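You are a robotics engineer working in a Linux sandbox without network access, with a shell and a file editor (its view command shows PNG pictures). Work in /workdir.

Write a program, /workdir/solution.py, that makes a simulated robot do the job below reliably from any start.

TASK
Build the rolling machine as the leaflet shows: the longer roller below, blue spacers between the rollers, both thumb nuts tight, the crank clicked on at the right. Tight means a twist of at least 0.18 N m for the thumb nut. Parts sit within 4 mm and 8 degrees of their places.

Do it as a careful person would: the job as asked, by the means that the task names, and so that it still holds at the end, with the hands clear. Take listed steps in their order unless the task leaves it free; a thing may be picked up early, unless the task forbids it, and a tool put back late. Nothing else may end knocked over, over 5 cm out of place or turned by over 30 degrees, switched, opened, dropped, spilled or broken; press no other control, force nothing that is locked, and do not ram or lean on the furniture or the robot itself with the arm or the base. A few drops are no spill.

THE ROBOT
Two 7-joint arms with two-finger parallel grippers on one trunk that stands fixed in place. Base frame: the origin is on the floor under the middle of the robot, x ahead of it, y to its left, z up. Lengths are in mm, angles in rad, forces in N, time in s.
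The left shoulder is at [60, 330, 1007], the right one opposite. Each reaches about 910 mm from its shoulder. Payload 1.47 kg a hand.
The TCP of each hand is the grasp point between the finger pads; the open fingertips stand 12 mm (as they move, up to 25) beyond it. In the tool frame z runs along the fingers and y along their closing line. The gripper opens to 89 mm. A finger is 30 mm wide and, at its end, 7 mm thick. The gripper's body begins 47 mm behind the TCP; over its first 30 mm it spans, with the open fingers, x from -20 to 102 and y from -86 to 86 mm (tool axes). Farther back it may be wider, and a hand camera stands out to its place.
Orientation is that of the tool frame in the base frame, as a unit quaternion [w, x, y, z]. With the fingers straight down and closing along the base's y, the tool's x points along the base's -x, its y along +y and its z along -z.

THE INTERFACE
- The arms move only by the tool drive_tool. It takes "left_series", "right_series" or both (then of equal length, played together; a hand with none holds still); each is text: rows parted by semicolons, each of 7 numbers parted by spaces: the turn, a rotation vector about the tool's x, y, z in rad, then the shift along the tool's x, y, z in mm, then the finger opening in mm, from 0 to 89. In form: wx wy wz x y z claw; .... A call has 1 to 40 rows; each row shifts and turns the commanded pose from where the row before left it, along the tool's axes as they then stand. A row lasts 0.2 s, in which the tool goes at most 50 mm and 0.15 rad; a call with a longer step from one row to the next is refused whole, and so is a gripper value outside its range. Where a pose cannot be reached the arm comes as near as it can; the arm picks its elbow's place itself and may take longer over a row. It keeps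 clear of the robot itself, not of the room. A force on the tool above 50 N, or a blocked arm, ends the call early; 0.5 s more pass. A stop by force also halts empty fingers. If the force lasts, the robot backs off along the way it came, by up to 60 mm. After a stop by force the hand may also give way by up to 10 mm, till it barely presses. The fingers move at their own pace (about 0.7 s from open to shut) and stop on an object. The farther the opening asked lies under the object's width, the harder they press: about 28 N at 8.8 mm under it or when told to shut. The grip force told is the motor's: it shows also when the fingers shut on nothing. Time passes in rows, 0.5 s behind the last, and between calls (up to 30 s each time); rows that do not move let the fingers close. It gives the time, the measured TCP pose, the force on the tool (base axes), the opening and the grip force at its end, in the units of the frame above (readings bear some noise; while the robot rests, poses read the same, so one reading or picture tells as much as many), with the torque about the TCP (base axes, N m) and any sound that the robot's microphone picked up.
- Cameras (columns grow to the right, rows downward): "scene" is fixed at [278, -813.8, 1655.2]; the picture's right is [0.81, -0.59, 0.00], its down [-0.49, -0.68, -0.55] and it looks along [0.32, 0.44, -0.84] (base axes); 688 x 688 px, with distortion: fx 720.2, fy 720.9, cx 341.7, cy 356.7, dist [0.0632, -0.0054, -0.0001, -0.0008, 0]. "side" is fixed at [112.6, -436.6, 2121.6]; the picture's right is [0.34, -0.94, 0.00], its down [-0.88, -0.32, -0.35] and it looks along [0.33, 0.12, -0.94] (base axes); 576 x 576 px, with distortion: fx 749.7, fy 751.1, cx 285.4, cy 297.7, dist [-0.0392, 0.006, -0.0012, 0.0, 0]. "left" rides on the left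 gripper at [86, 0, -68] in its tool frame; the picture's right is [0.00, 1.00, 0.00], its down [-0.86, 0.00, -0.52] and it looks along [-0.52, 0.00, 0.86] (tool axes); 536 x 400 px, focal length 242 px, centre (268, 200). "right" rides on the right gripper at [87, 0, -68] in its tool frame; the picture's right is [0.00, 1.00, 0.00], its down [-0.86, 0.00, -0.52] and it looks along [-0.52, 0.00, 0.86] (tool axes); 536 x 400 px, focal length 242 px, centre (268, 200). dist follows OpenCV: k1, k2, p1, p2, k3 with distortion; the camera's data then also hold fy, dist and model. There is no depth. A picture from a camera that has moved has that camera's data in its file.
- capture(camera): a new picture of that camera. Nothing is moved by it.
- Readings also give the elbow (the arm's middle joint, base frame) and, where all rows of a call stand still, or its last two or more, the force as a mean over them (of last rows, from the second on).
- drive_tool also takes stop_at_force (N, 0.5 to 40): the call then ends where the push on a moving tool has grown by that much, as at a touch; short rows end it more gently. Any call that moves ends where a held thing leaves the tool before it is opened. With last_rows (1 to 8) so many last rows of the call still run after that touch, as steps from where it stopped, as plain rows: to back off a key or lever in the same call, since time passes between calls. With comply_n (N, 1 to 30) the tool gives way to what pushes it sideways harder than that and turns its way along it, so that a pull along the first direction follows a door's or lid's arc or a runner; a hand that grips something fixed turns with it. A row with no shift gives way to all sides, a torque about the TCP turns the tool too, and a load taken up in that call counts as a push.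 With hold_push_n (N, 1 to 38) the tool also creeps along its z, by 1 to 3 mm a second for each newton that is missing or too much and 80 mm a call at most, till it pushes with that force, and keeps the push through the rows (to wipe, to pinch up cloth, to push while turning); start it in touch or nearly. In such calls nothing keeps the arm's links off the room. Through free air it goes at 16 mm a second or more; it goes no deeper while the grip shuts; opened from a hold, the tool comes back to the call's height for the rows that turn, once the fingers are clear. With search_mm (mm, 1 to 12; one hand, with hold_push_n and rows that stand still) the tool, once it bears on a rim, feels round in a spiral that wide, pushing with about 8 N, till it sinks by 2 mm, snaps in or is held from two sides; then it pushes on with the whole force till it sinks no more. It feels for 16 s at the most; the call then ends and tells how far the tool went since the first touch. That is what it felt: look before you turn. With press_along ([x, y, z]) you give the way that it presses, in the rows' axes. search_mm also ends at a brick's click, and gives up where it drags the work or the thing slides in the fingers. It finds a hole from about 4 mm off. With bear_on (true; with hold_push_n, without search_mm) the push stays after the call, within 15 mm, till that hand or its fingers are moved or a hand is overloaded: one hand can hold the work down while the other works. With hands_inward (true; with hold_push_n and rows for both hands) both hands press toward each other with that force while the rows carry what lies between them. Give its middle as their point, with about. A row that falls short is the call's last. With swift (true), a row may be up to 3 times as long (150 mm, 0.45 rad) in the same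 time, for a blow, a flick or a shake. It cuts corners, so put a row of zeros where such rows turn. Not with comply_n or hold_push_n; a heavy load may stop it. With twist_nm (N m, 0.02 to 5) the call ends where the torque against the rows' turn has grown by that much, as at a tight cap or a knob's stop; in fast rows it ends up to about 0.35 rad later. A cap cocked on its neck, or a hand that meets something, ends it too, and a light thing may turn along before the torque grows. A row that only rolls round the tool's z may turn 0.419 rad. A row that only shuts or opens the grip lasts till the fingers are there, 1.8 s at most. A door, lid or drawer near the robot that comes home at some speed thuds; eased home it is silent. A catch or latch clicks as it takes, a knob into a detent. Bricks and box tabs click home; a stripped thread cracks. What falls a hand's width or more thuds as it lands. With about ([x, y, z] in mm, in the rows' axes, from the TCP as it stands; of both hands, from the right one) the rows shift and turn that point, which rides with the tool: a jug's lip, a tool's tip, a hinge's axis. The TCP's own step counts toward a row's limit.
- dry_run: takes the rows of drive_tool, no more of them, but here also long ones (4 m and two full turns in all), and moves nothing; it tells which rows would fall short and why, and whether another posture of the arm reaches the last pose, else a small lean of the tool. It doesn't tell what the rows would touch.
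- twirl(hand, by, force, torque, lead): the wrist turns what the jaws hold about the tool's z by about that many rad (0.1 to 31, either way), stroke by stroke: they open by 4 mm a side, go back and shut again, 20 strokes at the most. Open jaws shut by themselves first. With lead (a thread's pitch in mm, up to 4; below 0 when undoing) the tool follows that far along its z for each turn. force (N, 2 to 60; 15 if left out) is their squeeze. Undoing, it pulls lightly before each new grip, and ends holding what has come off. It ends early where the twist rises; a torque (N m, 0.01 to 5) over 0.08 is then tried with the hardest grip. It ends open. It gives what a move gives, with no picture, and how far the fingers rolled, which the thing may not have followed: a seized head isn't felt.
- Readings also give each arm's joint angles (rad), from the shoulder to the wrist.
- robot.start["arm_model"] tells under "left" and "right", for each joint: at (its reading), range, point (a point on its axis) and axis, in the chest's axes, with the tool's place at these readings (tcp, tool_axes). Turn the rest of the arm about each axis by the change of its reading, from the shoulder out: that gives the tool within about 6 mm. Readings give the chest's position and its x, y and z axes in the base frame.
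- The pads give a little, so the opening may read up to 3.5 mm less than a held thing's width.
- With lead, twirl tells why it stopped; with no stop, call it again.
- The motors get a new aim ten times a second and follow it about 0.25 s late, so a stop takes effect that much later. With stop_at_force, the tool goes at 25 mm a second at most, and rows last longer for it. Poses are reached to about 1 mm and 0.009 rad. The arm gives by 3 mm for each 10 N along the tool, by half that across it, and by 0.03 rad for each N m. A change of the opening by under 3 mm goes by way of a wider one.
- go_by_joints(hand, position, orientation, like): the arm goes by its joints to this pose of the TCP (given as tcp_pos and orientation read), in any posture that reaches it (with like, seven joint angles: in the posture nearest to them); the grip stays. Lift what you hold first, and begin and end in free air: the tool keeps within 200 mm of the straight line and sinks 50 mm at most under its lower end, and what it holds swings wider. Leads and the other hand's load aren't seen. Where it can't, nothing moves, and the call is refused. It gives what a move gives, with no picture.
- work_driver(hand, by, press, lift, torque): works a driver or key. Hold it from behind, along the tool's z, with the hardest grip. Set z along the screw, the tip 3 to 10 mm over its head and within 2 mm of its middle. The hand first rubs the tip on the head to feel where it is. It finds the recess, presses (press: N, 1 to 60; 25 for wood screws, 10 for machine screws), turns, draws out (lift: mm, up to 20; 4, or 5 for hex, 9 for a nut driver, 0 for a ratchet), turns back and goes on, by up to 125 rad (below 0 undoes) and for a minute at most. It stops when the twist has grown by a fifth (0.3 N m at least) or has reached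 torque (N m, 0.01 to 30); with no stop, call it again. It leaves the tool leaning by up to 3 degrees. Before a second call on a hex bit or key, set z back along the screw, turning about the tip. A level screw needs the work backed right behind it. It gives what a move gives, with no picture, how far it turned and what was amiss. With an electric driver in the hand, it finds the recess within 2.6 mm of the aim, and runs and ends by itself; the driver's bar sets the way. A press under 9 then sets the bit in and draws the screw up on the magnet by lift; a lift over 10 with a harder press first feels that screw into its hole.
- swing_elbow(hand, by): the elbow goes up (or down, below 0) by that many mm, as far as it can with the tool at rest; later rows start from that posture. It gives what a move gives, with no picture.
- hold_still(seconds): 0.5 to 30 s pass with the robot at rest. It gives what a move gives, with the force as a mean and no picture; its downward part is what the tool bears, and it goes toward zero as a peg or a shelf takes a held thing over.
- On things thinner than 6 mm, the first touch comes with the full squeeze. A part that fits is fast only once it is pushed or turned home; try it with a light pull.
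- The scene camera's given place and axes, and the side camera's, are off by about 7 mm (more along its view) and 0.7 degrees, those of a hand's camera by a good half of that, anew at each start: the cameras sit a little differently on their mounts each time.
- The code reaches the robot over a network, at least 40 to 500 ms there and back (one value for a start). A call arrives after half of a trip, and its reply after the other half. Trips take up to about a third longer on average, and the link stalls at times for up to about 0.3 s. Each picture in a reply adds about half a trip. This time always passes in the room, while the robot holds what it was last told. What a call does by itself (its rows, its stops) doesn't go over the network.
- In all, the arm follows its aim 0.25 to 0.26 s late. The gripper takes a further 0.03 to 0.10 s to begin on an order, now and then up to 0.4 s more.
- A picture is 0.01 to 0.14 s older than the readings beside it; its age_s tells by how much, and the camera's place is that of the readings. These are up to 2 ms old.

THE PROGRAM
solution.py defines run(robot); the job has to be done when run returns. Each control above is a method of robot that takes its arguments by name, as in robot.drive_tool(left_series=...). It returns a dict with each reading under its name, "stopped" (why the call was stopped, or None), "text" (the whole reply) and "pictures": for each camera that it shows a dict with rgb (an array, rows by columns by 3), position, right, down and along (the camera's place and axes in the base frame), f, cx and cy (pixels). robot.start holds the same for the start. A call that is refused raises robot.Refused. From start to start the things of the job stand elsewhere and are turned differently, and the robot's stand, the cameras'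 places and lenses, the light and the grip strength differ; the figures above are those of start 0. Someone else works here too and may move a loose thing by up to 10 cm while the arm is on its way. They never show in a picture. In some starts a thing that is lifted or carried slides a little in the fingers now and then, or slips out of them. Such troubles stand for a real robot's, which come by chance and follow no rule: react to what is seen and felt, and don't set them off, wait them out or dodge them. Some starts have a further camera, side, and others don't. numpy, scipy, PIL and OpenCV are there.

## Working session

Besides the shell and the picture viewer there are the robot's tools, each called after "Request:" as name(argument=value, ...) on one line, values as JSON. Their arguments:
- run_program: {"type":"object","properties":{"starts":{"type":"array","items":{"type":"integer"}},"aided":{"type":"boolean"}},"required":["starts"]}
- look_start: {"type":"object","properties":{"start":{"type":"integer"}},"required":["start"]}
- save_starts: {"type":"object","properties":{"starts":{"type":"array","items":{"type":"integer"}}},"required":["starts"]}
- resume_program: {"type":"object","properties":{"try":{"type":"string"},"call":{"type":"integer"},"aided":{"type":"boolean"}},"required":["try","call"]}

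Start 0 reads:
time: 0.0
left_tcp_pos: [384.0, -76.0, 1091.8]
left_orientation: [0.0, 0.0, 1.0, 0.0]
left_contact_force: [0.2, -0.8, -0.1]
left_torque: [0.0, 0.01, -0.03]
left_gripper_width: 88.6
left_gripper_force: 0.1
left_joint angles: [0.829, 0.152, 0.077, 1.499, -0.012, 1.491, -2.236]
left_elbow: [121.3, 258.7, 1287.5]
right_tcp_pos: [301.6, -416.9, 1051.7]
right_orientation: [0.0, 0.0, 1.0, 0.0]
right_contact_force: [0.4, -0.5, 0.5]
right_torque: [0.02, 0.0, 0.01]
right_gripper_width: 88.7
right_gripper_force: 0.1
right_joint angles: [-1.047, -0.894, 0.442, 2.421, 0.34, 1.564, 2.382]
right_elbow: [-20.9, -146.3, 1229.5]
chest position: [-0.2, 0.1, 1007.0]
chest axes: [[1.0, 0.0, 0.0], [0.0, 1.0, 0.0], [0.0, 0.0, 1.0]]
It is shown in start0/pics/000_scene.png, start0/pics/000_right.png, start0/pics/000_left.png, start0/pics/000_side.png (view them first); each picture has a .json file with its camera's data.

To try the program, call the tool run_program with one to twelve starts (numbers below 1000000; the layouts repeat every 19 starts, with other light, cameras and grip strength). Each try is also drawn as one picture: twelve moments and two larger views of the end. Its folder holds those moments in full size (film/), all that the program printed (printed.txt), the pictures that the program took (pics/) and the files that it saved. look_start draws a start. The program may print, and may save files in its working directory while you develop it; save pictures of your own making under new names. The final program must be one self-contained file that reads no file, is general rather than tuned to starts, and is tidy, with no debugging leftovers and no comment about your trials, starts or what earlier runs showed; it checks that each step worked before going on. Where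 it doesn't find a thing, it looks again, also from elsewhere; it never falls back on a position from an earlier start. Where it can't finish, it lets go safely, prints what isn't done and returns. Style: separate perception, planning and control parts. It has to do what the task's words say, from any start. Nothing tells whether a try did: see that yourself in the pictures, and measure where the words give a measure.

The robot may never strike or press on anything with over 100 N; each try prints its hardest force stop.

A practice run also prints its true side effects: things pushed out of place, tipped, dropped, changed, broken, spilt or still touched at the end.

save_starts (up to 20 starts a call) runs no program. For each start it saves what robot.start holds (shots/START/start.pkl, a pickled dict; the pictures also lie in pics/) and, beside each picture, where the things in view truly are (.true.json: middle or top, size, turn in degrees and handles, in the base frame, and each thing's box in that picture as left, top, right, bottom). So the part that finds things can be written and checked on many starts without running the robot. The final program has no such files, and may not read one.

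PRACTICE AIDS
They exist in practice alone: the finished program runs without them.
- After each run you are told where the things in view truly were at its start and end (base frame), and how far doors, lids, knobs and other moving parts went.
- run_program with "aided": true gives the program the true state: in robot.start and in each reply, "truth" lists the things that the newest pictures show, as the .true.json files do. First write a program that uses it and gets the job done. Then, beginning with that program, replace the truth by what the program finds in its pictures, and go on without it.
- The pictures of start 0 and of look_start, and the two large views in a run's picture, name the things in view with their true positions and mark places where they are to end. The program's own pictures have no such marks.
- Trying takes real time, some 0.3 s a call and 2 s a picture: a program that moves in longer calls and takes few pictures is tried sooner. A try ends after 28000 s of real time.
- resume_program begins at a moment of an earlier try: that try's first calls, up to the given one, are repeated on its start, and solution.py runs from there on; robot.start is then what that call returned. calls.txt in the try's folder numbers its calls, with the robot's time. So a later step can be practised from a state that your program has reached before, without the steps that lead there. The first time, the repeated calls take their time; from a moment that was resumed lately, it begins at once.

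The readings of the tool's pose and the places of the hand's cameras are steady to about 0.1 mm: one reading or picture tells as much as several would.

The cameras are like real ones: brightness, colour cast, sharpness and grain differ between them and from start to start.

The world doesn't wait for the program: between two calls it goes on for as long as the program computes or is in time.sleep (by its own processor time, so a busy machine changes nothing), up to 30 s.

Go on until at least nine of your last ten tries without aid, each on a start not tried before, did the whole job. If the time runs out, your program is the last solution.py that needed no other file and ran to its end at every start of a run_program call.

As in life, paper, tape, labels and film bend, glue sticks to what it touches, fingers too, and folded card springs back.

```bash
cd /workdir; ls -laR . | head -60; cat start0/pics/*.json; nproc; python3 -V; pip list 2>/dev/null
```

```text
.:
total 16
drwxr-xr-x  4 agent agent 4096 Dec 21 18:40 .
drwxr-xr-x 22 root  root  4096 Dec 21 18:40 ..
drwxr-xr-x  2 agent agent 4096 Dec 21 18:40 pics
drwxr-xr-x  3 agent agent 4096 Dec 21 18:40 start0

./pics:
total 8
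drwxr-xr-x 2 agent agent 4096 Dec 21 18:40 .
drwxr-xr-x 4 agent agent 4096 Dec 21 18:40 ..

./start0:
total 12
drwxr-xr-x 3 agent agent 4096 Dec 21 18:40 .
drwxr-xr-x 4 agent agent 4096 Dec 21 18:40 ..
drwxr-xr-x 2 agent agent 4096 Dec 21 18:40 pics

./start0/pics:
total 1576
drwxr-xr-x 2 agent agent   4096 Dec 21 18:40 .
drwxr-xr-x 3 agent agent   4096 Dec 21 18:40 ..
-rw-r--r-- 1 agent agent    191 Jan  1  1970 000_left.json
-rw-r--r-- 1 agent agent 273516 Jan  1  1970 000_left.png
-rw-r--r-- 1 agent agent    194 Jan  1  1970 000_right.json
-rw-r--r-- 1 agent agent 262918 Jan  1  1970 000_right.png
-rw-r--r-- 1 agent agent    276 Jan  1  1970 000_scene.json
-rw-r--r-- 1 agent agent 601670 Jan  1  1970 000_scene.png
-rw-r--r-- 1 agent agent    270 Jan  1  1970 000_side.json
-rw-r--r-- 1 agent agent 445802 Jan  1  1970 000_side.png
{"position": [297.5, -75.7, 1160.2], "right": [-0.0012, 1.0, 0.0012], "down": [0.856, 0.0004, 0.5169], "along": [0.5169, 0.0016, -0.856], "f": 241.6, "cx": 268.0, "cy": 200.0, "age_s": 0.036}{"position": [214.5, -415.8, 1119.0], "right": [-0.0012, 1.0, 0.0014], "down": [0.8557, 0.0003, 0.5176], "along": [0.5176, 0.0018, -0.8557], "f": 241.6, "cx": 268.0, "cy": 200.0, "age_s": 0.038}{"position": [278.0, -813.8, 1655.2], "right": [0.8109, -0.5852, 0.0], "down": [-0.4893, -0.6779, -0.5487], "along": [0.3211, 0.4449, -0.836], "f": 720.2, "cx": 341.7, "cy": 356.7, "fy": 720.9, "dist": [0.0632, -0.0054, -0.0001, -0.0008, 0], "model": "radial", "age_s": 0.071}{"position": [112.6, -436.6, 2121.6], "right": [0.3443, -0.9389, 0.0], "down": [-0.8782, -0.322, -0.3537], "along": [0.332, 0.1218, -0.9354], "f": 749.7, "cx": 285.4, "cy": 297.7, "fy": 751.1, "dist": [-0.0392, 0.006, -0.0012, 0.0, 0], "model": "radial", "age_s": 0.074}2
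Python 3.13.15
```

View /workdir/start0/pics/000_scene.png

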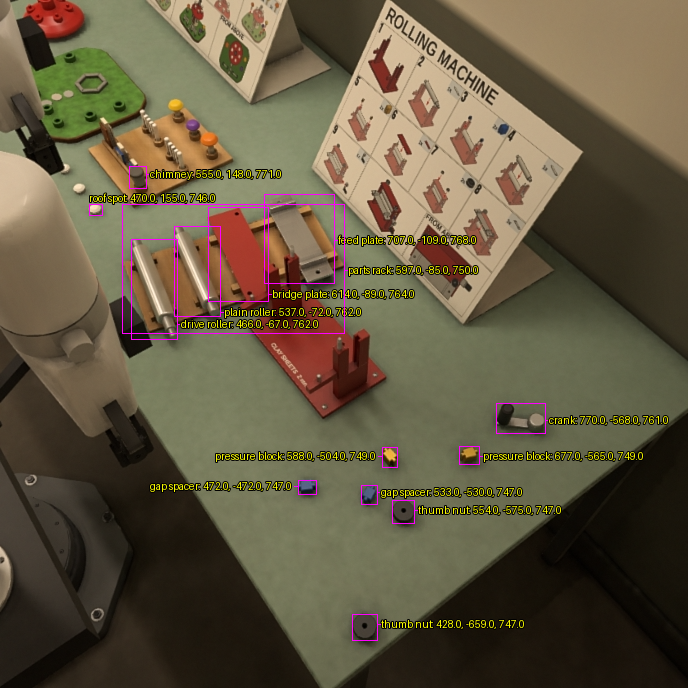

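View /workdir/start0/pics/000_right.png

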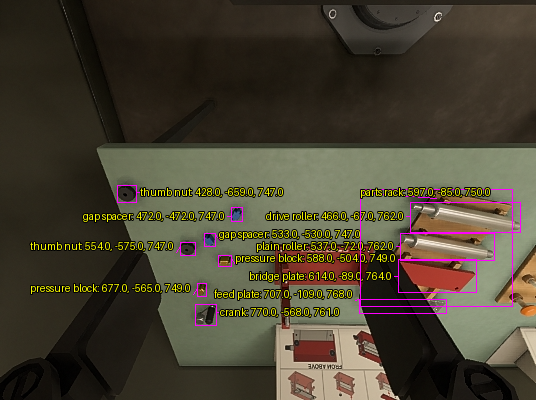

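View /workdir/start0/pics/000_left.png

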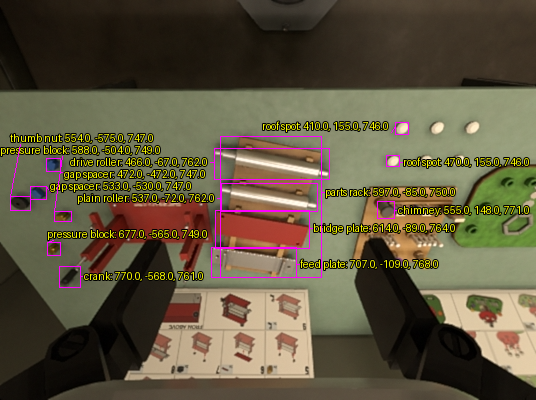

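View /workdir/start0/pics/000_side.png

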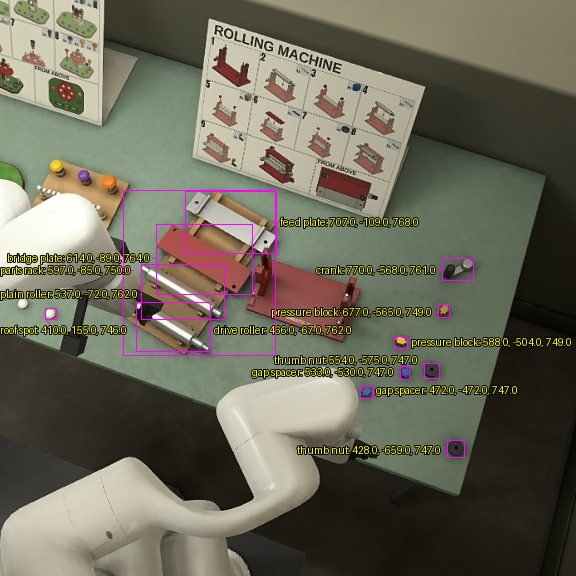

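Request:
save_starts(starts=[0,1,2,3,4,5,6,7,8,9,10,11,12,13,14,15,16,17,18])

```text
shots/0: start.pkl, pics/000_scene.true.json, pics/000_right.true.json, pics/000_left.true.json, pics/000_side.true.json
shots/1: start.pkl, pics/000_scene.true.json, pics/000_right.true.json, pics/000_left.true.json, pics/000_side.true.json
shots/2: start.pkl, pics/000_scene.true.json, pics/000_right.true.json, pics/000_left.true.json, pics/000_side.true.json
shots/3: start.pkl, pics/000_scene.true.json, pics/000_right.true.json, pics/000_left.true.json, pics/000_side.true.json
shots/4: start.pkl, pics/000_scene.true.json, pics/000_right.true.json, pics/000_left.true.json, pics/000_side.true.json
shots/5: start.pkl, pics/000_scene.true.json, pics/000_right.true.json, pics/000_left.true.json, pics/000_side.true.json
shots/6: start.pkl, pics/000_scene.true.json, pics/000_right.true.json, pics/000_left.true.json, pics/000_side.true.json
shots/7: start.pkl, pics/000_scene.true.json, pics/000_right.true.json, pics/000_left.true.json, pics/000_side.true.json
shots/8: start.pkl, pics/000_scene.true.json, pics/000_right.true.json, pics/000_left.true.json, pics/000_side.true.json
shots/9: start.pkl, pics/000_scene.true.json, pics/000_right.true.json, pics/000_left.true.json, pics/000_side.true.json
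shots/10: start.pkl, pics/000_scene.true.json, pics/000_right.true.json, pics/000_left.true.json, pics/000_side.true.json
shots/11: start.pkl, pics/000_scene.true.json, pics/000_right.true.json, pics/000_left.true.json, pics/000_side.true.json
shots/12: start.pkl, pics/000_scene.true.json, pics/000_right.true.json, pics/000_left.true.json, pics/000_side.true.json
shots/13: start.pkl, pics/000_scene.true.json, pics/000_right.true.json, pics/000_left.true.json, pics/000_side.true.json
shots/14: start.pkl, pics/000_scene.true.json, pics/000_right.true.json, pics/000_left.true.json, pics/000_side.true.json
shots/15: start.pkl, pics/000_scene.true.json, pics/000_right.true.json, pics/000_left.true.json, pics/000_side.true.json
shots/16: start.pkl, pics/000_scene.true.json, pics/000_right.true.json, pics/000_left.true.json, pics/000_side.true.json
shots/17: start.pkl, pics/000_scene.true.json, pics/000_right.true.json, pics/000_left.true.json, pics/000_side.true.json
shots/18: start.pkl, pics/000_scene.true.json, pics/000_right.true.json, pics/000_left.true.json, pics/000_side.true.json
```

```bash
cd /workdir; ls -R shots | head -40; for f in shots/0/pics/*scene.true.json; do cat $f; done; python3 -c "
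import pickle
d=pickle.load(open('shots/0/start.pkl','rb'))
for k,v in d.items():
    if k!='pictures': print(k, v)
"; free -g; python3 -c "import cv2, scipy, numpy; print(cv2.__version__, scipy.__version__, numpy.__version__)"; python3 -c "import matplotlib"; which gcc g++
```

```text
shots:
0
1
10
11
12
13
14
15
16
17
18
2
3
4
5
6
7
8
9

shots/0:
pics
start.pkl

shots/0/pics:
000_left.json
000_left.png
000_left.true.json
000_right.json
000_right.png
000_right.true.json
000_scene.json
000_scene.png
000_scene.true.json
000_side.json
000_side.png
000_side.true.json

shots/1:
{"time_s": 0.0, "things": [{"name": "drive roller", "centre": [466.0, -67.0, 762.0], "size": [28.0, 28.0, 205.0], "yaw": 168.0, "tilt": 90, "foot_top_z": [747.0, 777.0], "box": [131, 239, 177, 339]}, {"name": "plain roller", "centre": [537.0, -72.0, 762.0], "size": [28.0, 28.0, 186.0], "yaw": 168.0, "tilt": 90, "foot_top_z": [747.0, 777.0], "box": [174, 226, 220, 316]}, {"name": "bridge plate", "centre": [614.0, -89.0, 764.0], "size": [190.0, 56.0, 8.0], "yaw": -102.0, "tilt": 0, "foot_top_z": [760.0, 768.0], "box": [208, 207, 268, 301]}, {"name": "feed plate", "centre": [707.0, -109.0, 768.0], "size": [190.0, 46.0, 16.0], "yaw": -102.0, "tilt": 0, "foot_top_z": [760.0, 776.0], "box": [264, 194, 334, 283]}, {"name": "gap spacer", "centre": [472.0, -472.0, 747.0], "size": [14.0, 24.0, 14.0], "yaw": -122.0, "tilt": 0, "foot_top_z": [740.0, 754.0], "box": [298, 480, 316, 494]}, {"name": "pressure block", "centre": [677.0, -565.0, 749.0], "size": [14.0, 24.0, 18.0], "yaw": 69.0, "tilt": 0, "foot_top_z": [740.0, 758.0], "box": [459, 446, 479, 464]}, {"name": "gap spacer", "centre": [533.0, -530.0, 747.0], "size": [14.0, 24.0, 14.0], "yaw": -67.0, "tilt": 0, "foot_top_z": [740.0, 754.0], "box": [361, 485,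 377, 504]}, {"name": "pressure block", "centre": [588.0, -504.0, 749.0], "size": [14.0, 24.0, 18.0], "yaw": 180.0, "tilt": 0, "foot_top_z": [740.0, 758.0], "box": [382, 447, 397, 467]}, {"name": "crank", "centre": [770.0, -568.0, 761.0], "size": [64.0, 22.0, 42.0], "yaw": 136.0, "tilt": 0, "foot_top_z": [740.0, 782.0], "box": [496, 403, 545, 433]}, {"name": "thumb nut", "centre": [428.0, -659.0, 747.0], "size": [28.0, 28.0, 14.0], "yaw": -89.0, "tilt": 0, "foot_top_z": [740.0, 754.0], "box": [352, 614, 377, 640]}, {"name": "thumb nut", "centre": [554.0, -575.0, 747.0], "size": [28.0, 28.0, 14.0], "yaw": -61.0, "tilt": 0, "foot_top_z": [740.0, 754.0], "box": [392, 500, 414, 523]}, {"name": "parts rack", "centre": [597.0, -85.0, 750.0], "size": [150.0, 325.0, 20.0], "yaw": -102.0, "tilt": 0, "foot_top_z": [740.0, 760.0], "box": [122, 204, 344, 333]}, {"name": "roof spot", "centre": [410.0, 155.0, 746.0], "size": [19.0, 19.0, 12.0], "yaw": -90.0, "tilt": 0, "foot_top_z": [740.0, 752.0]}, {"name": "chimney", "centre": [555.0, 148.0, 771.0], "size": [24.0, 24.0, 42.0], "yaw": -90.0, "tilt": 0, "foot_top_z": [750.0, 792.0], "box": [129, 166, 146, 188]}, {"name": "roof spot", "centre": [470.0, 155.0, 746.0], "size": [19.0, 19.0, 12.0], "yaw": -90.0, "tilt": 0, "foot_top_z": [740.0, 752.0], "box": [89, 204, 102, 215]}]}stopped None
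text time: 0.0
left_tcp_pos: [384.0, -76.0, 1091.8]
left_orientation: [0.0, 0.0, 1.0, 0.0]
left_contact_force: [0.2, -0.8, -0.1]
left_torque: [0.0, 0.01, -0.03]
left_gripper_width: 88.6
left_gripper_force: 0.1
left_joint angles: [0.829, 0.152, 0.077, 1.499, -0.012, 1.491, -2.236]
left_elbow: [121.3, 258.7, 1287.5]
right_tcp_pos: [301.6, -416.9, 1051.7]
right_orientation: [0.0, 0.0, 1.0, 0.0]
right_contact_force: [0.4, -0.5, 0.5]
right_torque: [0.02, 0.0, 0.01]
right_gripper_width: 88.7
right_gripper_force: 0.1
right_joint angles: [-1.047, -0.894, 0.442, 2.421, 0.34, 1.564, 2.382]
right_elbow: [-20.9, -146.3, 1229.5]
chest position: [-0.2, 0.1, 1007.0]
chest axes: [[1.0, 0.0, 0.0], [0.0, 1.0, 0.0], [0.0, 0.0, 1.0]]
time 0.0
left_tcp_pos [384.0, -76.0, 1091.8]
left_orientation [0.0, 0.0, 1.0, 0.0]
left_contact_force [0.2, -0.8, -0.1]
left_torque [0.0, 0.01, -0.03]
left_gripper_width 88.6
left_gripper_force 0.1
left_joint angles [0.829, 0.152, 0.077, 1.499, -0.012, 1.491, -2.236]
left_elbow [121.3, 258.7, 1287.5]
right_tcp_pos [301.6, -416.9, 1051.7]
right_orientation [0.0, 0.0, 1.0, 0.0]
right_contact_force [0.4, -0.5, 0.5]
right_torque [0.02, 0.0, 0.01]
right_gripper_width 88.7
right_gripper_force 0.1
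right_joint angles [-1.047, -0.894, 0.442, 2.421, 0.34, 1.564, 2.382]
right_elbow [-20.9, -146.3, 1229.5]
chest position [-0.2, 0.1, 1007.0]
chest axes [[1.0, 0.0, 0.0], [0.0, 1.0, 0.0], [0.0, 0.0, 1.0]]
arm_model {'left': {'at': [0.82886, 0.15149, 0.07645, 1.49976, -0.01152, 1.49069, -2.23629], 'range': [[-3.05433, 3.05433], [-2.02458, 2.05949], [-3.05433, 3.05433], [-0.05236, 3.15905], [-3.05433, 3.05433], [-1.65806, 3.10669], [-3.05433, 3.05433]], 'point': [[60.0, 330.0, 0.0], [60.0, 330.0, 0.0], [89.9, 297.4, 289.6], [121.9, 256.5, 281.7], [337.2, -16.3, 331.6], [337.2, -16.3, 331.6], [384.1, -76.1, 234.6]], 'axis': [[0.0, 0.0, -1.0], [0.7372, 0.6757, 0.0], [-0.102, 0.1113, -0.9885], [0.786, 0.6181, -0.0115], [-0.6154, 0.7841, 0.08], [0.7866, 0.6174, 0.0], [0.0, 0.0, 1.0]], 'slides': [False, False, False, False, False, False, False], 'tcp': [384.1, -76.1, 84.8], 'tool_axes': [[-1.0, 0.0, 0.0], [0.0, 1.0, 0.0], [0.0, 0.0, -1.0]]}, 'right': {'at': [-1.04632, -0.89308, 0.44227, 2.42112, 0.34051, 1.56382, 2.3815], 'range': [[-3.05433, 3.05433], [-2.02458, 2.05949], [-3.05433, 3.05433], [-0.05236, 3.15905], [-3.05433, 3.05433], [-1.65806, 3.10669], [-3.05433, 3.05433]], 'point': [[60.0, -330.0, 0.0], [60.0, -330.0, 0.0], [-54.3, -132.4, 183.7], [-19.9, -146.9, 220.7], [246.4, -364.5, 291.4], [246.4, -364.5, 291.4], [301.6, -416.9, 194.5]], 'axis': [[0.0, 0.0, 1.0], [0.8656, 0.5007, 0.0], [-0.39, 0.6743, 0.627], [0.648, 0.6848, -0.3334], [0.7247, -0.6891, -0.0067], [0.6891, 0.7247, 0.0007], [0.0007, 0.0003, -1.0]], 'slides': [False, False, False, False, False, False, False], 'tcp': [301.7, -416.8, 44.7], 'tool_axes': [[-1.0, 0.0001, -0.0007], [0.0001, 1.0, 0.0003], [0.0007, 0.0003, -1.0]]}}
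               total        used        free      shared  buff/cache   available
Mem:               3           0           3           0           0           3
Swap:              0           0           0
4.12.0 1.16.1 2.3.5Traceback (most recent call last):
  File "<string>", line 1, in <module>
    import matplotlib
ModuleNotFoundError: No module named 'matplotlib'
which: no gcc in (/usr/local/sbin:/usr/local/bin:/usr/sbin:/usr/bin:/sbin:/bin)
which: no g++ in (/usr/local/sbin:/usr/local/bin:/usr/sbin:/usr/bin:/sbin:/bin)
```

```bash
cd /workdir; python3 -c "
import cv2,numpy as np,pickle
im=cv2.imread('shots/0/pics/000_side.png')
c=im[10:230,185:435]
cv2.imwrite('pics/a.png',cv2.resize(c,None,fx=5,fy=5,interpolation=cv2.INTER_CUBIC))
for k in range(4):
    ims=[]
    for s in range(k*6,min(19,k*6+6)):
        im=cv2.imread(f'shots/{s}/pics/000_scene.png'); print(s,im.shape)
        im=cv2.resize(im,(600,600)); cv2.putText(im,str(s),(10,30),0,1,(0,255,255),2)
        ims.append(im)
    while len(ims)<6: ims.append(np.zeros((600,600,3),np.uint8))
    cv2.imwrite(f'pics/m{k}.png',np.vstack([np.hstack(ims[:3]),np.hstack(ims[3:])]))
"
python3 - <<'E'
import json,glob,pickle
for s in range(19):
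    T={}
    for f in sorted(glob.glob(f'/workdir/shots/{s}/pics/*.true.json')):
        for t in json.load(open(f))['things']:
            T[(t['name'],tuple(t['centre']))]=t
    d=pickle.load(open(f'/workdir/shots/{s}/start.pkl','rb'))
    print(s, d['left_tcp_pos'], d['right_tcp_pos'], d['chest position'], list(d['pictures']))
    print('   ', '; '.join(f"{k[0]} {[int(x) for x in k[1]]} {int(t['yaw'])}" for k,t in sorted(T.items())))
E
```

```text
0 (688, 688, 3)
1 (688, 688, 3)
2 (688, 688, 3)
3 (688, 688, 3)
4 (688, 688, 3)
5 (688, 688, 3)
6 (688, 688, 3)
7 (688, 688, 3)
8 (688, 688, 3)
9 (688, 688, 3)
10 (688, 688, 3)
11 (688, 688, 3)
12 (688, 688, 3)
13 (688, 688, 3)
14 (688, 688, 3)
15 (688, 688, 3)
16 (688, 688, 3)
17 (688, 688, 3)
18 (688, 688, 3)
0 [384.0, -76.0, 1091.8] [301.6, -416.9, 1051.7] [-0.2, 0.1, 1007.0] ['scene', 'right', 'left', 'side']
    bridge plate [614, -89, 764] -102; chimney [555, 148, 771] -90; crank [770, -568, 761] 136; drive roller [466, -67, 762] 168; feed plate [707, -109, 768] -102; gap spacer [472, -472, 747] -122; gap spacer [533, -530, 747] -67; parts rack [597, -85, 750] -102; plain roller [537, -72, 762] 168; pressure block [588, -504, 749] 180; pressure block [677, -565, 749] 69; roof spot [410, 155, 746] -90; roof spot [470, 155, 746] -90; thumb nut [428, -659, 747] -89; thumb nut [554, -575, 747] -61
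1 [388.5, -48.9, 1099.6] [341.2, -436.8, 1137.9] [-0.0, -0.0, 1007.0] ['scene', 'right', 'left', 'side']
    bridge plate [651, -47, 764] -99; chimney [555, 148, 771] -90; crank [614, -555, 761] 139; drive roller [503, -32, 762] 171; feed plate [745, -62, 768] -99; gap spacer [407, -522, 747] -120; gap spacer [462, -512, 747] -121; parts rack [634, -44, 750] -99; plain roller [573, -34, 762] 171; pressure block [526, -431, 749] 23; pressure block [765, -356, 749] -143; roof spot [410, 155, 746] -90; roof spot [470, 155, 746] -90; thumb nut [538, -602, 747] -175; thumb nut [539, -478, 747] -73; window panel [565, 179, 767] -90
2 [388.6, -48.6, 1083.7] [305.6, -464.0, 1086.0] [-0.1, 0.1, 1007.0] ['scene', 'right', 'left', 'side']
    bridge plate [472, -10, 764] -77; chimney [455, 198, 771] -90; crank [521, -412, 761] -73; drive roller [329, -52, 762] -167; feed plate [565, 12, 768] -77; gap spacer [382, -332, 747] -106; gap spacer [457, -400, 747] 37; parts rack [455, -14, 750] -77; plain roller [395, -27, 762] -167; pressure block [330, -258, 749] 68; pressure block [383, -433, 749] -23; roof spot [310, 205, 746] -90; roof spot [370, 205, 746] -90; thumb nut [313, -571, 747] 119; thumb nut [454, -496, 747] -94; window panel [465, 229, 767] -90
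3 [386.3, -64.3, 1067.2] [387.8, -510.5, 1095.3] [-0.2, 0.2, 1007.0] ['scene', 'right', 'left', 'side']
    bridge plate [576, -20, 764] -74; chimney [505, 148, 771] -90; crank [692, -443, 761] -120; drive roller [436, -70, 762] -164; feed plate [668, 6, 768] -74; gap spacer [343, -515, 747] -124; gap spacer [406, -420, 747] 63; parts rack [560, -25, 750] -74; plain roller [500, -42, 762] -164; pressure block [548, -535, 749] 131; pressure block [552, -453, 749] -47; roof spot [360, 155, 746] -90; roof spot [420, 155, 746] -90; thumb nut [460, -544, 747] -101; thumb nut [472, -496, 747] -95; window panel [515, 179, 767] -90
4 [462.8, -1.3, 1088.1] [361.0, -393.7, 1094.1] [0.2, -0.1, 1007.0] ['scene', 'right', 'left', 'side']
    bridge plate [682, 21, 764] -89; chimney [605, 198, 771] -90; crank [780, -467, 761] -97; drive roller [533, 8, 762] -179; feed plate [777, 23, 768] -89; gap spacer [493, -349, 747] -40; gap spacer [517, -495, 747] -107; parts rack [664, 21, 750] -89; plain roller [603, 19, 762] -179; pressure block [608, -530, 749] 0; pressure block [682, -521, 749] 132; roof spot [460, 205, 746] -90; roof spot [520, 205, 746] -90; thumb nut [591, -592, 747] -77; thumb nut [607, -443, 747] -97; window panel [615, 229, 767] -90
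5 [315.7, -54.9, 1141.2] [391.3, -479.6, 1134.9] [-0.1, -0.0, 1007.1] ['scene', 'right', 'left', 'side']
    bridge plate [627, -73, 764] -73; crank [664, -508, 761] -117; drive roller [487, -126, 762] -163; feed plate [718, -45, 768] -73; gap spacer [388, -456, 747] -88; gap spacer [512, -520, 747] 120; plain roller [551, -96, 762] -163; pressure block [515, -562, 749] -91; pressure block [759, -375, 749] 61; thumb nut [406, -625, 747] -98; thumb nut [486, -622, 747] -75
6 [318.7, -35.5, 1153.9] [390.6, -413.6, 1148.4] [0.1, 0.1, 1007.1] ['scene', 'right', 'left', 'side']
    bridge plate [591, -14, 764] -84; crank [620, -522, 761] -119; drive roller [444, -39, 762] -174; feed plate [685, -4, 768] -84; gap spacer [352, -393, 747] -92; gap spacer [443, -498, 747] -91; plain roller [512, -22, 762] -174; pressure block [359, -300, 749] 159; pressure block [430, -242, 749] -75; thumb nut [422, -426, 747] -118; thumb nut [497, -521, 747] -120
7 [385.7, -68.5, 1117.9] [397.1, -502.9, 1044.3] [0.0, -0.0, 1007.0] ['scene', 'right', 'left', 'side']
    bridge plate [573, -16, 764] -106; chimney [505, 198, 771] -90; crank [600, -540, 761] -114; drive roller [427, 15, 762] 164; feed plate [664, -41, 768] -106; gap spacer [354, -466, 747] 26; gap spacer [458, -388, 747] -127; parts rack [556, -11, 750] -106; plain roller [497, 5, 762] 164; pressure block [538, -468, 749] 120; pressure block [671, -408, 749] 71; thumb nut [339, -554, 747] -68; thumb nut [514, -418, 747] -114
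8 [384.9, -72.5, 1078.2] [394.1, -507.1, 1082.9] [-0.0, 0.3, 1007.0] ['scene', 'right', 'left', 'side']
    bridge plate [572, -8, 764] -86; chimney [505, 198, 771] -90; crank [640, -520, 761] -100; drive roller [424, -29, 762] -176; feed plate [667, 0, 768] -86; gap spacer [364, -414, 747] -92; gap spacer [465, -521, 747] -126; parts rack [554, -9, 750] -86; plain roller [493, -14, 762] -176; pressure block [324, -454, 749] -120; pressure block [550, -536, 749] -67; roof spot [360, 205, 746] -90; roof spot [420, 205, 746] -90; thumb nut [375, -527, 747] -70; thumb nut [567, -441, 747] -90
9 [386.6, -63.5, 1114.7] [416.3, -433.8, 1124.1] [-0.0, -0.0, 1007.0] ['scene', 'right', 'left', 'side']
    bridge plate [538, 25, 764] -85; chimney [505, 198, 771] -90; crank [561, -448, 761] -112; drive roller [390, 3, 762] -175; feed plate [633, 32, 768] -85; gap spacer [342, -376, 747] -87; gap spacer [393, -421, 747] -76; parts rack [521, 23, 750] -85; plain roller [459, 18, 762] -175; pressure block [404, -379, 749] 173; pressure block [404, -154, 749] -112; thumb nut [421, -472, 747] -78; thumb nut [455, -568, 747] -3
10 [453.8, -90.3, 1046.1] [349.8, -543.5, 1094.9] [0.1, -0.1, 1006.9] ['scene', 'right', 'left', 'side']
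    bridge plate [509, -113, 764] -82; chimney [505, 98, 771] -90; crank [734, -583, 761] -16; drive roller [363, -144, 762] -172; feed plate [603, -100, 768] -82; gap spacer [383, -487, 747] -63; gap spacer [465, -652, 747] -112; parts rack [492, -116, 750] -82; picket fence [585, 116, 772] -90; plain roller [431, -124, 762] -172; pressure block [351, -300, 749] -158; pressure block [422, -287, 749] -71; roof spot [420, 105, 746] -90; thumb nut [469, -597, 747] -87; thumb nut [479, -529, 747] -94; window panel [515, 129, 767] -90
11 [386.3, -65.5, 1102.3] [393.9, -492.1, 1064.3] [0.1, 0.2, 1006.9] ['scene', 'right', 'left', 'side']
    bridge plate [517, -84, 764] -81; chimney [455, 148, 771] -90; crank [512, -523, 761] -83; drive roller [371, -117, 762] -171; feed plate [611, -70, 768] -81; gap spacer [307, -444, 747] -114; gap spacer [402, -410, 747] -54; parts rack [500, -87, 750] -81; plain roller [439, -97, 762] -171; pressure block [291, -239, 749] -175; pressure block [573, -463, 749] -115; roof spot [310, 155, 746] -90; roof spot [370, 155, 746] -90; thumb nut [383, -515, 747] -41; thumb nut [510, -630, 747] 153; window panel [465, 179, 767] -90
12 [462.8, -2.1, 1075.0] [299.7, -465.9, 1134.8] [0.1, -0.1, 1007.2] ['scene', 'right', 'left', 'side']
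    bridge plate [610, -100, 764] -90; chimney [505, 148, 771] -90; crank [688, -555, 761] -72; drive roller [460, -108, 762] 180; feed plate [705, -100, 768] -90; gap spacer [408, -463, 747] -95; gap spacer [429, -510, 747] -99; parts rack [592, -99, 750] -90; picket fence [585, 166, 772] -90; plain roller [531, -99, 762] 180; pressure block [390, -319, 749] -146; pressure block [726, -252, 749] -67; roof spot [420, 155, 746] -90; thumb nut [387, -635, 747] -18; thumb nut [509, -632, 747] -98; window panel [515, 179, 767] -90
13 [317.7, -43.5, 1145.8] [322.5, -494.0, 1139.3] [0.2, 0.0, 1006.8] ['scene', 'right', 'left', 'side']
    bridge plate [570, -16, 764] -111; crank [643, -477, 761] -58; drive roller [427, 28, 762] 159; feed plate [658, -50, 768] -111; gap spacer [405, -379, 747] -134; gap spacer [453, -390, 747] -68; plain roller [496, 12, 762] 159; pressure block [439, -275, 749] -177; pressure block [725, -462, 749] 92; thumb nut [354, -579, 747] -116; thumb nut [438, -513, 747] 82
14 [391.1, -21.4, 1103.9] [376.8, -448.0, 1072.7] [0.1, -0.0, 1007.1] ['scene', 'right', 'left', 'side']
    bridge plate [635, -93, 764] -97; chimney [555, 148, 771] -90; crank [690, -454, 761] -83; drive roller [486, -83, 762] 173; feed plate [729, -105, 768] -97; gap spacer [459, -574, 747] -126; gap spacer [520, -440, 747] -9; plain roller [556, -83, 762] 173; pressure block [516, -370, 749] 178; pressure block [699, -354, 749] -162; roof spot [410, 155, 746] -90; roof spot [410, 215, 746] -90; roof spot [470, 155, 746] -90; thumb nut [475, -497, 747] -111; thumb nut [552, -532, 747] 30; window panel [565, 179, 767] -90
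15 [391.0, -20.4, 1112.3] [381.4, -515.0, 1068.7] [-0.1, -0.2, 1006.9] ['scene', 'right', 'left', 'side']
    bridge plate [564, -28, 764] -71; chimney [555, 198, 771] -90; crank [619, -507, 761] -87; drive roller [426, -85, 762] -161; feed plate [654, 2, 768] -71; gap spacer [392, -417, 747] -93; gap spacer [459, -567, 747] -128; parts rack [547, -34, 750] -71; plain roller [489, -54, 762] -161; pressure block [515, -367, 749] -52; pressure block [544, -502, 749] -140; roof spot [410, 205, 746] -90; roof spot [470, 205, 746] -90; thumb nut [491, -446, 747] -76; thumb nut [605, -584, 747] -167
16 [385.7, -67.7, 1079.8] [381.7, -449.2, 1117.2] [0.0, -0.1, 1007.0] ['scene', 'right', 'left', 'side']
    bridge plate [522, -56, 764] -97; chimney [455, 198, 771] -90; crank [553, -428, 761] -88; drive roller [372, -47, 762] 173; feed plate [616, -67, 768] -97; gap spacer [377, -381, 747] -26; gap spacer [449, -415, 747] -71; parts rack [504, -54, 750] -97; plain roller [443, -46, 762] 173; pressure block [341, -321, 749] 171; pressure block [425, -485, 749] -7; roof spot [310, 205, 746] -90; roof spot [370, 205, 746] -90; thumb nut [335, -557, 747] -86; thumb nut [382, -443, 747] -67; window panel [465, 229, 767] -90
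17 [387.4, -56.7, 1090.3] [342.5, -528.1, 1056.6] [0.1, -0.1, 1006.8] ['scene', 'right', 'left', 'side']
    bridge plate [560, -78, 764] -100; chimney [555, 148, 771] -90; crank [739, -508, 761] -90; drive roller [411, -63, 762] 170; feed plate [653, -94, 768] -100; gap spacer [476, -397, 747] -5; gap spacer [541, -502, 747] -53; parts rack [542, -75, 750] -100; plain roller [482, -65, 762] 170; pressure block [407, -356, 749] -142; pressure block [711, -240, 749] -141; roof spot [410, 155, 746] -90; roof spot [470, 155, 746] -90; thumb nut [427, -581, 747] -119; thumb nut [538, -551, 747] -20; window panel [565, 179, 767] -90
18 [390.4, -31.0, 1070.4] [380.5, -503.4, 1064.5] [0.0, 0.1, 1007.0] ['scene', 'right', 'left', 'side']
    bridge plate [576, -47, 764] -106; chimney [505, 198, 771] -90; crank [639, -432, 761] -162; drive roller [430, -16, 762] 164; feed plate [668, -72, 768] -106; gap spacer [358, -319, 747] -125; gap spacer [438, -376, 747] -41; parts rack [559, -42, 750] -106; plain roller [500, -26, 762] 164; pressure block [607, -504, 749] 71; pressure block [699, -563, 749] -5; roof spot [360, 205, 746] -90; roof spot [420, 205, 746] -90; thumb nut [410, -464, 747] -83; thumb nut [502, -527, 747] -54; window panel [515, 229, 767] -90
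```

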